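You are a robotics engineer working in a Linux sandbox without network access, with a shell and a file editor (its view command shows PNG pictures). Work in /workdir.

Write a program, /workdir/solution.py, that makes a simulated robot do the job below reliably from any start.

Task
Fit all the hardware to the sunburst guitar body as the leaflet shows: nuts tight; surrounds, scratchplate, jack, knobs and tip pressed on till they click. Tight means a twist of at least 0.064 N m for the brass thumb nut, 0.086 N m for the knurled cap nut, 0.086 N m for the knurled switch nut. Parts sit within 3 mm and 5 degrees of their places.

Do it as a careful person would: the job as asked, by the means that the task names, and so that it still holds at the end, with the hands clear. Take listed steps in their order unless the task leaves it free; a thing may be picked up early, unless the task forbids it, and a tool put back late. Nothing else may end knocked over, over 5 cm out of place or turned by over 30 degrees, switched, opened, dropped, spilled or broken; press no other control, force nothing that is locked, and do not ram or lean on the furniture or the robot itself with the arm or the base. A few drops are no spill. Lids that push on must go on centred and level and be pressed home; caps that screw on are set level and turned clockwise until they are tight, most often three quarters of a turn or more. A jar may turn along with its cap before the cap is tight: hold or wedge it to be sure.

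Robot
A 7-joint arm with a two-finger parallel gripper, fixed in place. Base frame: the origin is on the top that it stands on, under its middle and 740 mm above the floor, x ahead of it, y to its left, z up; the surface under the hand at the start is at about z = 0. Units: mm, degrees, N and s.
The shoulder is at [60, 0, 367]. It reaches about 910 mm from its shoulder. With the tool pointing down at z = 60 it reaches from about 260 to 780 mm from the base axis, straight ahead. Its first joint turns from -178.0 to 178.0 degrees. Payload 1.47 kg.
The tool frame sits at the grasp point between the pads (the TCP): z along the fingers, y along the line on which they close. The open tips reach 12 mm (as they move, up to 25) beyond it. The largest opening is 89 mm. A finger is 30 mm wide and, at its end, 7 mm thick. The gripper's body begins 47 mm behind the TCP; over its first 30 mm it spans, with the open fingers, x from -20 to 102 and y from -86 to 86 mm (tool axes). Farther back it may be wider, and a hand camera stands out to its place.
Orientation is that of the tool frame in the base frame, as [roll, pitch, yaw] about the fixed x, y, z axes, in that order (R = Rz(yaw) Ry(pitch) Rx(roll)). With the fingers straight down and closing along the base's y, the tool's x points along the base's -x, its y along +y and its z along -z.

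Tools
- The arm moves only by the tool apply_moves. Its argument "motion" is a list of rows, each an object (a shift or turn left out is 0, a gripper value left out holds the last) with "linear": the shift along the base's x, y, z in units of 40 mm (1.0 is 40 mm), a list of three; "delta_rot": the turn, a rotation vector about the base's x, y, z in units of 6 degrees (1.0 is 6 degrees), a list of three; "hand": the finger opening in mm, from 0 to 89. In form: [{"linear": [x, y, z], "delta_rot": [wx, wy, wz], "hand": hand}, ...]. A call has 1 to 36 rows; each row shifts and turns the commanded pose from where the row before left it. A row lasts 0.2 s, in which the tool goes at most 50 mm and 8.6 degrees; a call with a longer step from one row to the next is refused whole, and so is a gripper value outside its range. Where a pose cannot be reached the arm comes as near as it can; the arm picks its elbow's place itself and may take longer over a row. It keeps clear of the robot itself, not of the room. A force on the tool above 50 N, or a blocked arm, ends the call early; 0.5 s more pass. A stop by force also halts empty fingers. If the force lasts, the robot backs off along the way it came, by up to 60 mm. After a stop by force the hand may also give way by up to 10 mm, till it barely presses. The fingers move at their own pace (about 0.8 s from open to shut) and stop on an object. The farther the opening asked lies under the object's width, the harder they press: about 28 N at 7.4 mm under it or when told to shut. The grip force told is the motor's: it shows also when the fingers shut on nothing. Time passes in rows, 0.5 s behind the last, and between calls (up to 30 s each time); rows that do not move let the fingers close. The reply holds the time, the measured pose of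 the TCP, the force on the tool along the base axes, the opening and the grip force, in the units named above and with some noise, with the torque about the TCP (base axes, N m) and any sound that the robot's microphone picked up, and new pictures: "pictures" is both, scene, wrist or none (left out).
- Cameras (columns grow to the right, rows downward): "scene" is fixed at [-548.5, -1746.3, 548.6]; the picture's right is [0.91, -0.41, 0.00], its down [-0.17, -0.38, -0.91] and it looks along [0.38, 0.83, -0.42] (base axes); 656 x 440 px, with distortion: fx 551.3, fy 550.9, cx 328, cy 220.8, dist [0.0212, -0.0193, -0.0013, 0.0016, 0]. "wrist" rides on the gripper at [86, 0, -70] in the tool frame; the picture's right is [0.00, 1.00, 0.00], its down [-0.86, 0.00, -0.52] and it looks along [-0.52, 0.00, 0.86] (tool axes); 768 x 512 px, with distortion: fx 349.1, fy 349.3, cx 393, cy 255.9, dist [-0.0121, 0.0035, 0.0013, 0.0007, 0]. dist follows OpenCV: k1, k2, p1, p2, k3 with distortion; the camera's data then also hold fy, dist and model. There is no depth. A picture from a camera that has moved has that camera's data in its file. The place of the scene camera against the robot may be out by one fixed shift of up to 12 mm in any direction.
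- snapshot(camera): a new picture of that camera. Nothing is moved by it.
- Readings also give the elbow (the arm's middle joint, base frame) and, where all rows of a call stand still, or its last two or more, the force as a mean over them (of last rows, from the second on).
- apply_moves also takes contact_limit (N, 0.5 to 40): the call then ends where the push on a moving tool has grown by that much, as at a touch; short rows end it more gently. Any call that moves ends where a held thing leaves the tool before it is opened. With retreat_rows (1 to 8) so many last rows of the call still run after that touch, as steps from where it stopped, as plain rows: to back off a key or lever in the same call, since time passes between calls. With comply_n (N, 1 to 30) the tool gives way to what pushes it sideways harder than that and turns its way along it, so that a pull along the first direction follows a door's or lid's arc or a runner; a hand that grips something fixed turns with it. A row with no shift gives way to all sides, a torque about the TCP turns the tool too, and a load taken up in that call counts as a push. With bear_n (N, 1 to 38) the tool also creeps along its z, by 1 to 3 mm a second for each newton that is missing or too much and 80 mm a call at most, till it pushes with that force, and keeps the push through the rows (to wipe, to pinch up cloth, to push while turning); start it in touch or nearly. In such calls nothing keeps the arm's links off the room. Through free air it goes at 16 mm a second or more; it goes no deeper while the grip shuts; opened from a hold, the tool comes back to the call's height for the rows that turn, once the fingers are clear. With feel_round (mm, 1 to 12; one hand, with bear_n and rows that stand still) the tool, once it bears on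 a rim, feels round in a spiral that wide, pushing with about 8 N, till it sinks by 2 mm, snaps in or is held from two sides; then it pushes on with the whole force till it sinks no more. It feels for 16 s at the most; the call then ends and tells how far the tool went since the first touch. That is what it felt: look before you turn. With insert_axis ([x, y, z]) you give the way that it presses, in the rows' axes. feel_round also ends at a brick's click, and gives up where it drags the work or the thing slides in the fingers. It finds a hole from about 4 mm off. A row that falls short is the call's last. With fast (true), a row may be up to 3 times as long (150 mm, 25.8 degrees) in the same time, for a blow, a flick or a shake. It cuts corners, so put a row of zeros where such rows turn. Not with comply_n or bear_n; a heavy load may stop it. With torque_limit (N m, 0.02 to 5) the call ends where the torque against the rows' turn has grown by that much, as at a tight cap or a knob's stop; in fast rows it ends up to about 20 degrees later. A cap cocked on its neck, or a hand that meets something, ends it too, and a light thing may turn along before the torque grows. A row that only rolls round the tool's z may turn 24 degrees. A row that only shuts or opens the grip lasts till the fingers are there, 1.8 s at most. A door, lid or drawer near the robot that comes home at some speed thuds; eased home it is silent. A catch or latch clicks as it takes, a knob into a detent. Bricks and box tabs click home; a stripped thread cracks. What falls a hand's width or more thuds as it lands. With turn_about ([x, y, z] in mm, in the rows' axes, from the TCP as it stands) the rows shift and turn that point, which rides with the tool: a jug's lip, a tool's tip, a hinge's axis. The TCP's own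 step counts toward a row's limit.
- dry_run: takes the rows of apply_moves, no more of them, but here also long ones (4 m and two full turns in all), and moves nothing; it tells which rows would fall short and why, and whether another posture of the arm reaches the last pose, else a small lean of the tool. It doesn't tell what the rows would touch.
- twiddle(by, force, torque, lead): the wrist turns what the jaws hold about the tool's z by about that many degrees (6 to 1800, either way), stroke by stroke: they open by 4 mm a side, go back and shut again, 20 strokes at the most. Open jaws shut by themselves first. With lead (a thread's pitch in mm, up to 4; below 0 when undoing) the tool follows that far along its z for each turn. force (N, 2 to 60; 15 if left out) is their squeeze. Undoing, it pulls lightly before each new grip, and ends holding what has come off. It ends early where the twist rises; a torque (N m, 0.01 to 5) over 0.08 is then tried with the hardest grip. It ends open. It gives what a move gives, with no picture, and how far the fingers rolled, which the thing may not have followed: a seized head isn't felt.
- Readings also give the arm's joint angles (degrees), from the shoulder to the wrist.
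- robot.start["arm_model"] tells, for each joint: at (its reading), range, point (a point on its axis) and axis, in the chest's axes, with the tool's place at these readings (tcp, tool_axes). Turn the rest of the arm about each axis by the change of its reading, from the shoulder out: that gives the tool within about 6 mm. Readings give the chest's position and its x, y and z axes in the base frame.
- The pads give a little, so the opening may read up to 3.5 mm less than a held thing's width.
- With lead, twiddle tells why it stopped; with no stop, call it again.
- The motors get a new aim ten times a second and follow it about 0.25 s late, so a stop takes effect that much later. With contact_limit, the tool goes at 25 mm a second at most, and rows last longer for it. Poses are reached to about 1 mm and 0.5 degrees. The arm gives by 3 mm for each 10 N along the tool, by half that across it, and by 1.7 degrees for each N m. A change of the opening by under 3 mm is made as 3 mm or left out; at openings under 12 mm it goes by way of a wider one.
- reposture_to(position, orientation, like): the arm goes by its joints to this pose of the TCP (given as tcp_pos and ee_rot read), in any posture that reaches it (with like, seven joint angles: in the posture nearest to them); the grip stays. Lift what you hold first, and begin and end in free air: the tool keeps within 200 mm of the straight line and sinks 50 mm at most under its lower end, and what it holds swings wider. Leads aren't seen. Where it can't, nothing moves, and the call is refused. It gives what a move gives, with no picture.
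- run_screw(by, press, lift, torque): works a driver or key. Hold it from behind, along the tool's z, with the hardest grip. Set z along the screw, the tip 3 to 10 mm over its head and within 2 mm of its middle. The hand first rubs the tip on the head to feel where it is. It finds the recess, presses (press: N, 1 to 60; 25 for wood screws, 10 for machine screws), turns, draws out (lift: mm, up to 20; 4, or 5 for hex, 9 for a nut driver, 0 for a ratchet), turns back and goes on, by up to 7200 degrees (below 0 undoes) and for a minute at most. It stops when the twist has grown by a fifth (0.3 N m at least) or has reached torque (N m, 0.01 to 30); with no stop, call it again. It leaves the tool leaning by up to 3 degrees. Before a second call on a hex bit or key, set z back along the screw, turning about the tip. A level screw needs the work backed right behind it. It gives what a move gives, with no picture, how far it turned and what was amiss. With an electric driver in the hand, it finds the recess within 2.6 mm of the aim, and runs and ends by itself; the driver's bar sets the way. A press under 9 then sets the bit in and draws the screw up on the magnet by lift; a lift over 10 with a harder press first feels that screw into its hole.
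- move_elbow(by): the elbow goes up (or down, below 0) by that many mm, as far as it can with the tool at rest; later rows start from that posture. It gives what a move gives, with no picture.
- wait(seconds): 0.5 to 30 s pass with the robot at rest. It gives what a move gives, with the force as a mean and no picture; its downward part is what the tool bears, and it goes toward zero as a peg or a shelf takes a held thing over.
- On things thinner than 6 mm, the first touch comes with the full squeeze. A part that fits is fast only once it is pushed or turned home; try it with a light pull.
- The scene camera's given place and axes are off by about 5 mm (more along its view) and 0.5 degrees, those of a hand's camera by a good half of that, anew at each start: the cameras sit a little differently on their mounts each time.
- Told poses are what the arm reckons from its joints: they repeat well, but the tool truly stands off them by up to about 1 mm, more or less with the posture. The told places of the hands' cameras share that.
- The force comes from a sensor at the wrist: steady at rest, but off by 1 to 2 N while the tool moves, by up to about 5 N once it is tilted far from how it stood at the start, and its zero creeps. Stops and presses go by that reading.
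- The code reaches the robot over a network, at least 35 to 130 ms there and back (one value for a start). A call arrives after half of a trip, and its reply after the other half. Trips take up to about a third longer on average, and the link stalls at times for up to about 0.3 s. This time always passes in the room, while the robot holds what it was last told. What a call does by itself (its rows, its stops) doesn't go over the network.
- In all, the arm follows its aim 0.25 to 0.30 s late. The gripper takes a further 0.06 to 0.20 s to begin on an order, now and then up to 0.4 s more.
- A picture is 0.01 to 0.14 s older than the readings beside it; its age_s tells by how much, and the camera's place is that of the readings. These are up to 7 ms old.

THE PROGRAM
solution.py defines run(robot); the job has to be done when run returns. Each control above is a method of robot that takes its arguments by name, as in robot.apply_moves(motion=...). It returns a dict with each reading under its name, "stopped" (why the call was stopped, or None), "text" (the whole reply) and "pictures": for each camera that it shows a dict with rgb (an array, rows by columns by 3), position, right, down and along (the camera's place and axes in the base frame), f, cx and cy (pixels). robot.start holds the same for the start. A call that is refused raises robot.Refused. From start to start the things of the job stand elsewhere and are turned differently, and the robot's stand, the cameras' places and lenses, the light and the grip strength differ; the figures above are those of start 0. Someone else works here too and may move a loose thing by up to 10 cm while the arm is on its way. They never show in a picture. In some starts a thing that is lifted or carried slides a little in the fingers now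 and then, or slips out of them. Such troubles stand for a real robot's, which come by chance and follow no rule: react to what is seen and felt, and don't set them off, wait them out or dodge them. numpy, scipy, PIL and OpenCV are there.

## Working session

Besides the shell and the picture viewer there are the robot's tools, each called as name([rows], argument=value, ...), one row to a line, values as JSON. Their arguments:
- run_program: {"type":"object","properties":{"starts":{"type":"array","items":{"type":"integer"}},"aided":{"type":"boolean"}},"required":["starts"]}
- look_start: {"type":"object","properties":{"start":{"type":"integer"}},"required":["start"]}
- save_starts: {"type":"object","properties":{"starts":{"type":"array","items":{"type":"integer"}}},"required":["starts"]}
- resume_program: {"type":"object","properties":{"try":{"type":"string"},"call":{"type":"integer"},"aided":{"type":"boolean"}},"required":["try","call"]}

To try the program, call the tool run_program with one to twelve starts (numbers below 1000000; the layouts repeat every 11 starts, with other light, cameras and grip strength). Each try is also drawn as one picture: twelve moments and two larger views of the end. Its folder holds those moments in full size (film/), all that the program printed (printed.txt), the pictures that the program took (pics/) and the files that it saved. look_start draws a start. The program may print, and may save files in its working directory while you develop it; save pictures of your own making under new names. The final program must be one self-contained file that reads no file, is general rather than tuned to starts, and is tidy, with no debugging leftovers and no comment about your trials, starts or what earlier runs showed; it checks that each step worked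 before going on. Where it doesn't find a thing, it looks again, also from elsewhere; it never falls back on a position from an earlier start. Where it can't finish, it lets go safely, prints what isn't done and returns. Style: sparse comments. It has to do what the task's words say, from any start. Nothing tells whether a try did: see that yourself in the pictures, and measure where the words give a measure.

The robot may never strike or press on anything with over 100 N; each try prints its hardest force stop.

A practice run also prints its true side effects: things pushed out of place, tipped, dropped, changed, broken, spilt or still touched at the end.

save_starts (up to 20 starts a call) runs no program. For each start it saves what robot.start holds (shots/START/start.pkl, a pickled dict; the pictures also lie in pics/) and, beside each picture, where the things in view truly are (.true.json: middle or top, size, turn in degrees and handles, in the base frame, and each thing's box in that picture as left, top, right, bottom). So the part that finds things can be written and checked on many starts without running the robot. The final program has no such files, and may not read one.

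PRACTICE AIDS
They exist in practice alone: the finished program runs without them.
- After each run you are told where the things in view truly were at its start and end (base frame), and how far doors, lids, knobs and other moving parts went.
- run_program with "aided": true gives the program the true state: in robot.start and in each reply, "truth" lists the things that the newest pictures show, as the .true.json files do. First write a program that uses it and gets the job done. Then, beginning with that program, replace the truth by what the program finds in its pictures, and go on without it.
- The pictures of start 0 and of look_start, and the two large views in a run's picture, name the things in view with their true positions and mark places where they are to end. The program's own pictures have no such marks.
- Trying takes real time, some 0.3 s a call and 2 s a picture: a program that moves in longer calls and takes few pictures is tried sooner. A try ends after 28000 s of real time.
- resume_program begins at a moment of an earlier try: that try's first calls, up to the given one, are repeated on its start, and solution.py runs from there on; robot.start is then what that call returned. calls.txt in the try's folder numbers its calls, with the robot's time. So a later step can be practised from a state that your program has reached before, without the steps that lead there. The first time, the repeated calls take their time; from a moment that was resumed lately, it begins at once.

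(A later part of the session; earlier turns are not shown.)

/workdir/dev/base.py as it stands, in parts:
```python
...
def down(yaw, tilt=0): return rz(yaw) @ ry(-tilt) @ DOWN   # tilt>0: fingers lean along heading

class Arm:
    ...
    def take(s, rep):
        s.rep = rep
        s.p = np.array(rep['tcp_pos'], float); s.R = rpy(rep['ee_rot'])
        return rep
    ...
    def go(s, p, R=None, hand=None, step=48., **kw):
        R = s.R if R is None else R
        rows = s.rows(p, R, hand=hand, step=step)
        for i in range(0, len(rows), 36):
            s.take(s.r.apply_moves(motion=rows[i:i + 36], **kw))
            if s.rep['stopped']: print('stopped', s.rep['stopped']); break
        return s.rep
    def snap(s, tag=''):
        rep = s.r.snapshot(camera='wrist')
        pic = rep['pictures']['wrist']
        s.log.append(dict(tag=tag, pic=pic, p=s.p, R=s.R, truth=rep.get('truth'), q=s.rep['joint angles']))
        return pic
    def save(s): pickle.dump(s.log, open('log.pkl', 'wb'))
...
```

View /workdir/runs/003_start1/film.png

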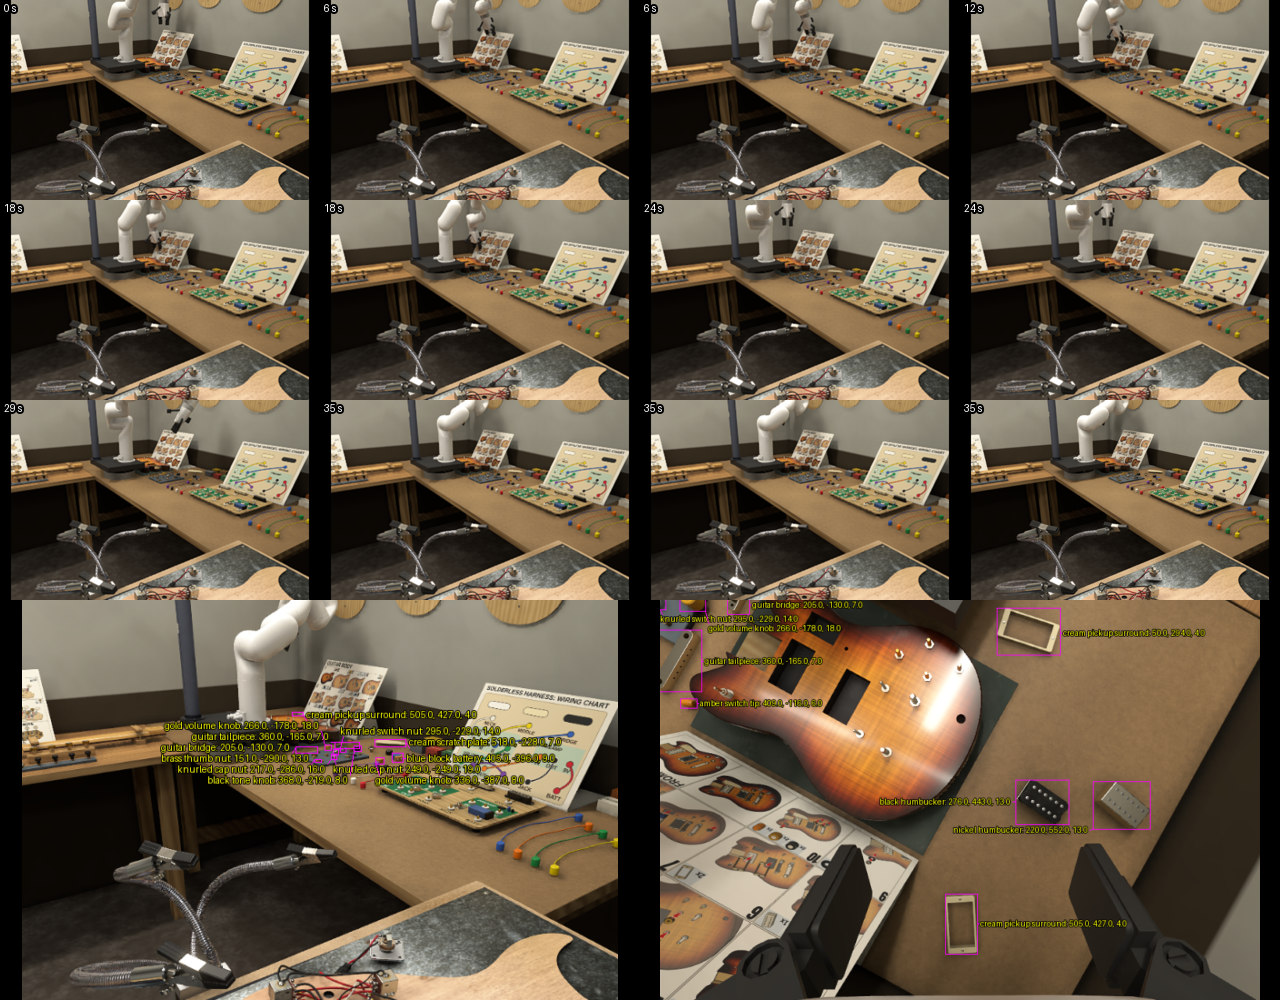

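```bash
cd /workdir; which gcc cc g++ clang rustc go tcc; pip list 2>/dev/null; lscpu | egrep 'Model name|Flags' | cut -c1-900; python3 -c "
import numpy as np,time
a=np.random.rand(2000,2000).astype('f4');t=time.time();a@a;a@a;print(32/(time.time()-t),'GFLOPS')"; df -h /workdir | tail -1
cat dev/base.py > solution.py; cat >> solution.py <<'EOF'

import time
def run(robot):
    a = Arm(robot)
    def P(t): print(t, a.rep['time'], a.rep['tcp_pos'], a.rep['ee_rot'], a.rep['wrist_force'], a.rep['width'], a.rep['stopped'])
    a.go([330, -100, 340]); P('a')
    for i in range(3):
        a.take(robot.apply_moves(motion=[{}])); P('still')
    a.go([300, -60, 300]); P('b')
    for i in range(3):
        a.take(robot.apply_moves(motion=[{'linear':[0.25,0,0]}])); P('10mm')
    for i in range(4):
        a.take(robot.apply_moves(motion=[{'linear':[0.005,0,0]}])); P('.2mm')
    a.take(robot.wait(seconds=1)); P('wait')
    a.go([330, -100, 300], down(0))
    for tgt, yaw in (([235,20,80],0),([235,20,80],90),([235,20,80],-90),([235,20,80],170),([180,170,80],0),([180,170,80],45),([180,170,80],90),([180,170,80],135),([205,-130,30],0),([205,-130,30],-90),([36,-245,30],-90)):
        rows = a.rows([tgt[0],tgt[1],200], down(yaw), step=300, turn=60) + a.rows(tgt, down(yaw), p0=np.array([tgt[0],tgt[1],200.]), R0=down(yaw), step=40)
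        r = robot.dry_run(motion=rows); print(tgt, yaw, r['text'])
    print(r.keys())
    a.go([150, -450, 200], down(-70)); P('c')
    for w in (89, 70, 50, 35, 20, 10, 0):
        a.go([150, -450, 40], hand=w); a.take(robot.wait(seconds=1))
        a.snap('f%d' % w)
        a.go([150, -450, 0], step=2, contact_limit=3); P('touch %d' % w)
        a.take(robot.wait(seconds=.5)); P('   rest')
    print(a.rep['text'])
    a.go([150, -450, 200], hand=89)
    a.save()
EOF
```

```text
303.1387839913271 GFLOPS
/dev/vda        252G  1.4G   80G   2% /which: no gcc in (/usr/local/sbin:/usr/local/bin:/usr/sbin:/usr/bin:/sbin:/bin)
which: no cc in (/usr/local/sbin:/usr/local/bin:/usr/sbin:/usr/bin:/sbin:/bin)
which: no g++ in (/usr/local/sbin:/usr/local/bin:/usr/sbin:/usr/bin:/sbin:/bin)
which: no clang in (/usr/local/sbin:/usr/local/bin:/usr/sbin:/usr/bin:/sbin:/bin)
which: no rustc in (/usr/local/sbin:/usr/local/bin:/usr/sbin:/usr/bin:/sbin:/bin)
which: no go in (/usr/local/sbin:/usr/local/bin:/usr/sbin:/usr/bin:/sbin:/bin)
which: no tcc in (/usr/local/sbin:/usr/local/bin:/usr/sbin:/usr/bin:/sbin:/bin)
bash: lscpu: command not found
```

run_program(starts=[0])

```text
start 0: the program ran to its end; ended at 67 s after 62 calls; force stops 0; side effects: sh purple lead a was pushed out of place; picture: runs/004_start0/film.png
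truly, at the start (base frame, mm): guitar bridge middle [36.0, -245.0, 7.0], turned 120.0 degrees; guitar tailpiece middle [370.0, -140.0, 7.0], turned -91.0 degrees; nickel humbucker middle [291.0, 432.0, 13.0], turned 80.0 degrees; blue block battery middle [528.0, -243.0, 9.0], turned 82.0 degrees; black switch washer middle [313.0, -304.0, 18.0], turned -90.0 degrees; brass thumb nut middle [283.0, -239.0, 13.0], turned -81.0 degrees; knurled cap nut middle [261.0, -200.0, 23.0], turned -90.0 degrees; brass thumb nut middle [210.0, -280.0, 13.0], turned -93.0 degrees; knurled cap nut middle [246.0, -272.0, 16.0], turned -85.0 degrees; cream pickup surround middle [470.0, 500.0, 4.0], turned 28.0 degrees; cream scratchplate middle [451.0, -272.0, 7.0], turned 104.0 degrees; knurled switch nut middle [330.0, -199.0, 17.0], turned -86.0 degrees; amber switch tip middle [524.0, -305.0, 6.0], turned -138.0 degrees; gold volume knob middle [459.0, -293.0, 21.0], turned 173.0 degrees; gold volume knob middle [265.0, -151.0, 8.0], turned 129.0 degrees; black tone knob middle [552.0, -139.0, 8.0], turned -115.0 degrees
truly, at the end (base frame, mm): guitar bridge middle [36.0, -245.0, 7.0], turned 120.0 degrees; guitar tailpiece middle [370.0, -140.0, 7.0], turned -91.0 degrees; nickel humbucker middle [291.0, 432.0, 13.0], turned 80.0 degrees; blue block battery middle [528.0, -243.0, 9.0], turned 82.0 degrees; black switch washer middle [313.0, -304.0, 18.0], turned -90.0 degrees; brass thumb nut middle [283.0, -239.0, 13.0], turned -81.0 degrees; knurled cap nut middle [261.0, -200.0, 23.0], turned -90.0 degrees; brass thumb nut middle [210.0, -280.0, 13.0], turned -93.0 degrees; knurled cap nut middle [246.0, -272.0, 16.0], turned -85.0 degrees; cream pickup surround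 middle [470.0, 500.0, 4.0], turned 28.0 degrees; cream scratchplate middle [451.0, -272.0, 7.0], turned 104.0 degrees; gold volume knob middle [459.0, -293.0, 21.0], turned 173.0 degrees; gold volume knob middle [265.0, -151.0, 8.0], turned 129.0 degrees; black tone knob middle [552.0, -139.0, 8.0], turned -115.0 degrees; black tone knob middle [157.0, -250.0, 8.0], turned 125.0 degrees; round jack cup middle [337.0, -243.0, 21.0], turned 21.0 degrees
09.9] [-0.7, 0.6, 2.1] 50.0 stopped in row 2: the force on the tool changed by as much as was asked; the commanded pose now lies on the row's line, as far along as the tool got
   rest 39.7 [150.3, -449.9, 42.9] [180.0, -0.1, 110.0] [0.1, 0.9, 1.4] 50.0 None
stopped stopped in row 3: the force on the tool changed by as much as was asked; the commanded pose now lies on the row's line, as far along as the tool got
touch 35 44.1 [150.2, -451.7, 46.1] [179.9, -0.1, 110.1] [-0.7, 0.2, 0.0] 35.2 stopped in row 3: the force on the tool changed by as much as was asked; the commanded pose now lies on the row's line, as far along as the tool got
   rest 45.2 [150.0, -450.4, 46.4] [179.9, 0.0, 110.2] [-0.2, 0.1, -0.2] 35.2 None
stopped stopped in row 9: the force on the tool changed by as much as was asked; the commanded pose now lies on the row's line, as far along as the tool got
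touch 20 50.9 [150.1, -449.6, 25.2] [-180.0, 0.0, 110.2] [0.0, 0.0, 0.3] 20.0 stopped in row 9: the force on the tool changed by as much as was asked; the commanded pose now lies on the row's line, as far along as the tool got
   rest 52.0 [150.0, -449.5, 25.2] [179.9, 0.0, 110.2] [0.1, 0.0, 0.1] 20.0 None
stopped stopped in row 10: the force on the tool changed by as much as was asked; the commanded pose now lies on the row's line, as far along as the tool got
touch 10 57.6 [149.8, -450.6, 25.2] [-180.0, 0.0, 110.2] [0.2, 0.1, 0.1] 10.0 stopped in row 10: the force on the tool changed by as much as was asked; the commanded pose now lies on the row's line, as far along as the tool got
   rest 58.7 [149.9, -450.7, 25.2] [179.9, 0.0, 110.2] [0.1, 0.2, 0.0] 10.0 None
stopped stopped in row 10: the force on the tool changed by as much as was asked; the commanded pose now lies on the row's line, as far along as the tool got
touch 0 64.4 [150.2, -449.4, 24.5] [179.9, 0.0, 110.2] [-0.1, 0.6, 1.0] 0.0 stopped in row 10: the force on the tool changed by as much as was asked; the commanded pose now lies on the row's line, as far along as the tool got
   rest 65.5 [150.3, -449.4, 24.5] [179.9, 0.0, 110.2] [0.2, 0.1, 0.0] 0.0 None
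time: 65.5
tcp_pos: [150.3, -449.4, 24.5]
ee_rot: [179.9, 0.0, 110.2]
wrist_force: [0.2, 0.1, 0.0]
mean force: [0.08, 0.23, 0.15]
moment: [-0.01, 0.03, 0.01]
width: 0.0
grasp_force: 21.4
joint angles: [-65.3, 35.7, -10.8, 127.9, 20.9, 18.0, 155.8]
elbow: [140.1, -197.9, 575.0]
chest position: [0.0, -0.1, 366.9]
chest axes: [[1.0, 0.0, 0.0], [0.0, 1.0, 0.0], [0.0, 0.0, 1.0]]
```

```bash
cd /workdir; head -c 7000 runs/004_start0/printed.txt | cut -c1-420 | grep -v '^stopped'
```

```text
a 2.4 [330.6, -100.4, 339.6] [-180.0, 0.0, 179.9] [-0.3, 0.0, -0.1] 88.8 None
still 4.1 [330.3, -98.9, 339.5] [-180.0, 0.0, 179.9] [-0.1, 0.1, 0.1] 88.8 None
still 5.0 [330.3, -99.0, 339.4] [-180.0, 0.0, 179.9] [-0.1, 0.1, 0.1] 88.8 None
still 5.9 [330.3, -99.0, 339.4] [-180.0, 0.0, 179.9] [-0.1, 0.1, 0.0] 88.8 None
b 7.5 [299.7, -60.4, 300.2] [-179.9, 0.1, -180.0] [-0.1, 0.6, 0.1] 88.8 None
10mm 8.4 [310.2, -61.0, 299.8] [-180.0, -0.1, 179.9] [-0.1, -0.1, -0.4] 88.8 None
10mm 9.2 [320.1, -59.9, 299.9] [-180.0, 0.0, -180.0] [-0.3, 0.1, -0.1] 88.8 None
10mm 10.1 [329.9, -60.4, 300.0] [-180.0, 0.0, 179.9] [-0.2, -0.1, 0.0] 88.8 None
.2mm 11.0 [329.7, -60.2, 299.9] [-180.0, 0.0, 179.9] [-0.2, -0.1, 0.2] 88.8 None
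.2mm 11.8 [330.6, -60.7, 300.8] [-180.0, 0.0, 179.9] [-0.3, -0.2, 0.2] 88.8 None
.2mm 12.9 [330.6, -60.7, 300.7] [-180.0, 0.0, 179.9] [-0.4, -0.1, 0.2] 88.8 None
.2mm 13.9 [330.6, -60.7, 300.7] [-180.0, 0.0, 179.9] [-0.3, -0.1, 0.2] 88.8 None
wait 15.5 [330.6, -60.7, 300.7] [-180.0, 0.0, 179.9] [-0.4, -0.1, 0.2] 88.8 None
[235, 20, 80] 0 would fall short: row 1, 2, 3, 4 (row 1: the arm would meet the robot's body; short by 7.0 mm and 0.0 degrees; no clear posture reaches the last pose from here; it does with the tool turned by [-11.0, 11.0, 0.0] degrees about the base axes)
[235, 20, 80] 90 would fall short: row 4, 5 (row 4: the arm would meet the robot's body; short by 29.0 mm and 0.0 degrees; another posture of the arm reaches the last pose)
[235, 20, 80] -90 would fall short: row 2, 3, 4, 5 (row 2: joint 2, 7 at its end (1 is at the shoulder); short by 54.0 mm and 27.0 degrees; another posture of the arm reaches the last pose)
[235, 20, 80] 170 would fall short: row 5, 6 (row 5: the arm would meet the robot's body; short by 29.0 mm and 0.0 degrees; another posture of the arm reaches the last pose)
[180, 170, 80] 0 would fall short: row 2, 3, 4, 5 (row 2: the arm would meet the robot's body; short by 131.0 mm and 0.0 degrees; another posture of the arm reaches the last pose)
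[180, 170, 80] 45 would fall short: row 4, 5 (row 4: the arm would meet the robot's body; short by 40.0 mm and 0.0 degrees; no clear posture reaches the last pose from here)
[180, 170, 80] 90 would fall short: row 5 (row 5: the arm would meet the robot's body; short by 37.0 mm and 0.0 degrees; no clear posture reaches the last pose from here)
[180, 170, 80] 135 would fall short: row 6 (row 6: the arm would meet the robot's body; short by 37.0 mm and 0.0 degrees; no clear posture reaches the last pose from here)
[205, -130, 30] 0 would fall short: row 3, 6 (row 3: the arm would meet the robot's body; short by 6.0 mm and 0.0 degrees; no clear posture reaches the last pose from here; it does with the tool turned by [-11.0, 11.0, 0.0] degrees about the base axes)
[205, -130, 30] -90 would fall short: row 2, 3, 4, 5, 6, 7 (row 2: the arm would meet the robot's body; short by 34.0 mm and 19.0 degrees; no clear posture reaches the last pose from here; it does with the tool turned by [0.0, 15.0, 0.0] degrees about the base axes)
[36, -245, 30] -90 would fall short: row 6 (row 6: joint 7 at its end (1 is at the shoulder); short by 18.0 mm and 0.0 degrees; another posture of the arm reaches the last pose)
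dict_keys(['stopped', 'text', 'would fall short', 'pictures'])
c 20.6 [149.8, -450.2, 199.3] [-179.9, -0.2, 109.9] [-0.3, 0.1, 0.3] 88.8 None
touch 89 27.8 [149.7, -450.1, 14.9] [-179.9, 0.0, 110.0] [-0.6, -0.1, 1.2] 88.8 stopped in row 16: the force on the tool changed by as much as was asked; the commanded pose now lies on the row's line, as far along as the tool got
   rest 28.9 [149.8, -450.1, 14.9] [-179.9, 0.0, 110.0] [-0.8, -0.1, 1.3] 88.8 None
touch 70 33.4 [150.9, -450.7, 38.6] [-179.9, 0.0, 110.0] [0.2, 0.2, 0.5] 70.0 stopped in row 3: the force on the tool changed by as much as was asked; the commanded pose now lies on the row's line, as far along as the tool got
   rest 34.5 [150.4, -450.3, 38.5] [-179.9, 0.0, 109.9] [0.2, -0.1, 0.7] 70.0 None
touch 50 38.6 [150.5, -448.9, 42.5] [179.9, -0.1, 109.9] [-0.7, 0.6, 2.1] 50.0 stopped in row 2: the force on the tool changed by as much as was asked; the commanded pose now lies on the row's line, as far along as the tool got
   rest 39.7 [150.3, -449.9, 42.9] [180.0, -0.1, 110.0] [0.1, 0.9, 1.4] 50.0 None
touch 35 44.1 [150.2, -451.7, 46.1] [179.9, -0.1, 110.1] [-0.7, 0.2, 0.0] 35.2 stopped in row 3: the force on the tool changed by as much as was asked; the commanded pose now lies on the row's line, as far along as the tool got
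   rest 45.2 [150.0, -450.4, 46.4] [179.9, 0.0, 110.2] [-0.2, 0.1, -0.2] 35.2 None
touch 20 50.9 [150.1, -449.6, 25.2] [-180.0, 0.0, 110.2] [0.0, 0.0, 0.3] 20.0 stopped in row 9: the force on the tool changed by as much as was asked; the commanded pose now lies on the row's line, as far along as the tool got
   rest 52.0 [150.0, -449.5, 25.2] [179.9, 0.0, 110.2] [0.1, 0.0, 0.1] 20.0 None
touch 10 57.6 [149.8, -450.6, 25.2] [-180.0, 0.0, 110.2] [0.2, 0.1, 0.1] 10.0 stopped in row 10: the force on the tool changed by as much as was asked; the commanded pose now lies on the row's line, as far along as the tool got
   rest 58.7 [149.9, -450.7, 25.2] [179.9, 0.0, 110.2] [0.1, 0.2, 0.0] 10.0 None
touch 0 64.4 [150.2, -449.4, 24.5] [179.9, 0.0, 110.2] [-0.1, 0.6, 1.0] 0.0 stopped in row 10: the force on the tool changed by as much as was asked; the commanded pose now lies on the row's line, as far along as the tool got
   rest 65.5 [150.3, -449.4, 24.5] [179.9, 0.0, 110.2] [0.2, 0.1, 0.0] 0.0 None
time: 65.5
tcp_pos: [150.3, -449.4, 24.5]
ee_rot: [179.9, 0.0, 110.2]
wrist_force: [0.2, 0.1, 0.0]
mean force: [0.08, 0.23, 0.15]
moment: [-0.01, 0.03, 0.01]
width: 0.0
grasp_force: 21.4
joint angles: [-65.3, 35.7, -10.8, 127.9, 20.9, 18.0, 155.8]
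elbow: [140.1, -197.9, 575.0]
chest position: [0.0, -0.1, 366.9]
chest axes: [[1.0, 0.0, 0.0], [0.0, 1.0, 0
```

```bash
cd /workdir
cat > dev/base.py <<'EOF'
import math, pickle, json, time
import numpy as np, cv2
from scipy.spatial.transform import Rotation as Rot

def rpy(a): return Rot.from_euler('xyz', a, degrees=True).as_matrix()
def to_rpy(R): return Rot.from_matrix(R).as_euler('xyz', degrees=True)
def rz(a): return Rot.from_euler('z', a, degrees=True).as_matrix()
def ry(a): return Rot.from_euler('y', a, degrees=True).as_matrix()
def rx(a): return Rot.from_euler('x', a, degrees=True).as_matrix()
def down(yaw, lean=0): return rz(yaw) @ ry(-lean) @ np.diag([1., -1, -1])   # yaw: where the camera is; lean>0: fingers point toward camera side
def wrap(a): return (a + 180) % 360 - 180

class Kin:
    def __init__(s, start):
        m = start['arm_model']
        s.q0 = np.array(m['at']); s.pt = np.array(m['point']) + start['chest position']
        s.ax = np.array(m['axis']); s.ax /= np.linalg.norm(s.ax, axis=1)[:, None]
        s.p0 = np.array(m['tcp']) + start['chest position']; s.R0 = np.array(m['tool_axes']).T
        s.lim = np.array(m['range'])
    def fk(s, q):
        R = np.eye(3); t = np.zeros(3); P = []; A = []
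        for i in range(7):
            P.append(R @ s.pt[i] + t); A.append(R @ s.ax[i])
            Ri = cv2.Rodrigues(s.ax[i] * math.radians(q[i] - s.q0[i]))[0]
            t = t + R @ (s.pt[i] - Ri @ s.pt[i]); R = R @ Ri
        return R @ s.p0 + t, R @ s.R0, np.array(P), np.array(A)
    def ik(s, p, R, q=None):
        az = math.degrees(math.atan2(p[1], p[0] - 60))
        if q is None: q = [az, 0, 0, 110, 0, 70, np.clip(wrap(az - to_rpy(R)[2]), -170, 170)]
        q = np.array(q, float)
        for _ in range(80):
            pp, RR, P, A = s.fk(q)
            e = np.r_[(p - pp) / 200, cv2.Rodrigues(R @ RR.T)[0].ravel()]
            J = np.vstack([np.cross(A, pp - P).T / 200, A.T])
            if np.abs(e).max() < 1e-3: return q
            dq = J.T @ np.linalg.solve(J @ J.T + 1e-3 * np.eye(6), e)
            q = np.clip(q + np.degrees(dq) / max(1, np.abs(dq).max() / .3), s.lim[:, 0] + 2, s.lim[:, 1] - 2)
        return None

class Arm:
    def __init__(s, robot):
        s.r = robot; s.take(robot.start); s.log = []; s.cp, s.cR = s.p.copy(), s.R.copy()
        s.kin = Kin(robot.start) if 'arm_model' in robot.start else None
    def take(s, rep):
        s.rep = rep
        s.p = np.array(rep['tcp_pos'], float); s.R = rpy(rep['ee_rot']); s.q = rep['joint angles']
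        return rep
    def rows(s, p, R, step=48., turn=8.4, hand=None, p0=None, R0=None):
        p0 = s.cp if p0 is None else p0; R0 = s.cR if R0 is None else R0
        d = np.asarray(p, float) - p0
        w = Rot.from_matrix(R @ R0.T).as_rotvec(degrees=True)
        n = max(1, math.ceil(np.linalg.norm(d) / step), math.ceil(np.linalg.norm(w) / turn))
        row = {'linear': list(d / n / 40), 'delta_rot': list(w / n / 6)}
        if hand is not None: row['hand'] = hand
        return [dict(row) for _ in range(n)]
    def go(s, p, R=None, hand=None, step=48., settle=0, **kw):
        R = s.cR if R is None else R
        rows = s.rows(p, R, hand=hand, step=step) + [{}] * settle
        for i in range(0, len(rows), 36):
            s.take(s.r.apply_moves(motion=rows[i:i + 36], **kw))
            if s.rep['stopped']:
                print('stopped', s.rep['stopped'][:100]); s.cp, s.cR = s.p.copy(), s.R.copy(); return s.rep
        s.cp, s.cR = np.array(p, float), R
        if np.linalg.norm(s.cp - s.p) > 5: print('short', s.cp, s.p, s.rep['text'][-300:]); s.cp, s.cR = s.p.copy(), s.R.copy()
        return s.rep
    def jump(s, p, R):
        q = s.kin.ik(np.array(p, float), R)
        s.take(s.r.reposture_to(position=list(map(float, p)), orientation=list(to_rpy(R)), like=list(q)))
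        s.cp, s.cR = np.array(p, float), R
    def snap(s, tag=''):
        rep = s.r.snapshot(camera='wrist')
        pic = rep['pictures']['wrist']
        s.log.append(dict(tag=tag, pic=pic, p=s.p, R=s.R, truth=rep.get('truth'), q=s.q, width=s.rep['width'], keys=list(rep)))
        return pic
    def save(s): pickle.dump(s.log, open('log.pkl', 'wb'))
    def cam_pose(s, target, dist, yaw, pitch):
        R = down(yaw, 31.1 - pitch)
        c = np.asarray(target, float) - R @ np.array([-0.517, 0, 0.856]) * dist
        return c - R @ np.array([86., 0, -70]), R
EOF
cat dev/base.py > solution.py; cat >> solution.py <<'EOF'

def run(robot):
    a = Arm(robot)
    a.go(a.p + [0, 0, 430 - a.p[2]])
    for i, az in enumerate((-35, 20, 75)):
        t = np.array([60, 0, 0]) + rz(az) @ [400, 0, 0]
        p, R = a.cam_pose(t, 580, az, 0)
        a.jump(p, R); a.go(p, R, settle=1)
        a.snap('high'); print(a.p, a.q)
    a.save()
EOF
python3 - <<'EOF'
import sys; sys.path.insert(0,'dev')
from base import *
d=pickle.load(open('shots/0/start.pkl','rb')); k=Kin(d)
for s in range(11):
    e=pickle.load(open(f'shots/{s}/start.pkl','rb')); p,R,_,_=k.fk(e['joint angles']); 
    c=e['pictures']['scene']
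    print(s,(p-e['tcp_pos']).round(1), c['position'], c['along'], e['pictures']['wrist']['f'])
class R0: start=d
a=Arm(R0)
p,R=a.cam_pose([460,0,0],580,0,0); print(p,k.ik(p,R))
print(k.fk([0,0,0,180,0,0,0])[2].round(1))
EOF
```

```text
0 [ 0.1  0.4 -0.2] [ -548.5 -1746.3   548.6] [ 0.3757  0.8283 -0.4158] 349.1
1 [-0.3  0.  -0.1] [ -746.4 -1678.5   505.9] [ 0.5129  0.7835 -0.3508] 349.1
2 [ 0.1  0.3 -0.3] [ -800.9 -1464.5   477.8] [ 0.6123  0.7192 -0.3285] 349.1
3 [-0.4 -0.6  0.2] [  653.4 -1801.2  1204.3] [-0.1785  0.7137 -0.6773] 349.1
4 [-0.4  0.5  0.2] [  374.9 -1727.7   596.8] [ 0.0623  0.9074 -0.4156] 349.1
5 [-0.   0.   0.4] [  743.3 -1799.5  1133. ] [-0.203   0.7418 -0.6391] 349.1
6 [-0.2 -0.3 -0.4] [  748.3 -1561.6  1449. ] [-0.1717  0.5843 -0.7932] 349.1
7 [0.  0.6 0.5] [ -675.7 -1638.7   514.9] [ 0.4837  0.7971 -0.3615] 349.1
8 [ 0.5 -0.3  0.3] [  921.8 -1616.8   468.4] [-0.3643  0.8791 -0.3074] 349.1
9 [-0.3 -0.2 -0.4] [  660.6 -1806.9  1194.8] [-0.1611  0.7233 -0.6715] 349.1
10 [ 0.2 -0.6  0.2] [  308.4 -1784.   1227.7] [ 0.0163  0.7182 -0.6957] 349.1
[422.83014462   0.         475.64660395] [ 1.54651415e-03 -4.69457866e+01  3.40881793e-03  1.42762912e+02
  6.26751889e-04  5.30788755e+01  5.53269145e-03]
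[[ 6.000e+01 -1.000e-01  3.669e+02]
 [ 6.000e+01 -1.000e-01  3.669e+02]
 [ 6.000e+01 -1.000e-01  6.599e+02]
 [ 1.125e+02 -1.000e-01  6.600e+02]
 [ 1.900e+02 -1.000e-01  3.175e+02]
 [ 1.900e+02 -1.000e-01  3.175e+02]
 [ 2.660e+02 -1.000e-01  2.205e+02]]
```

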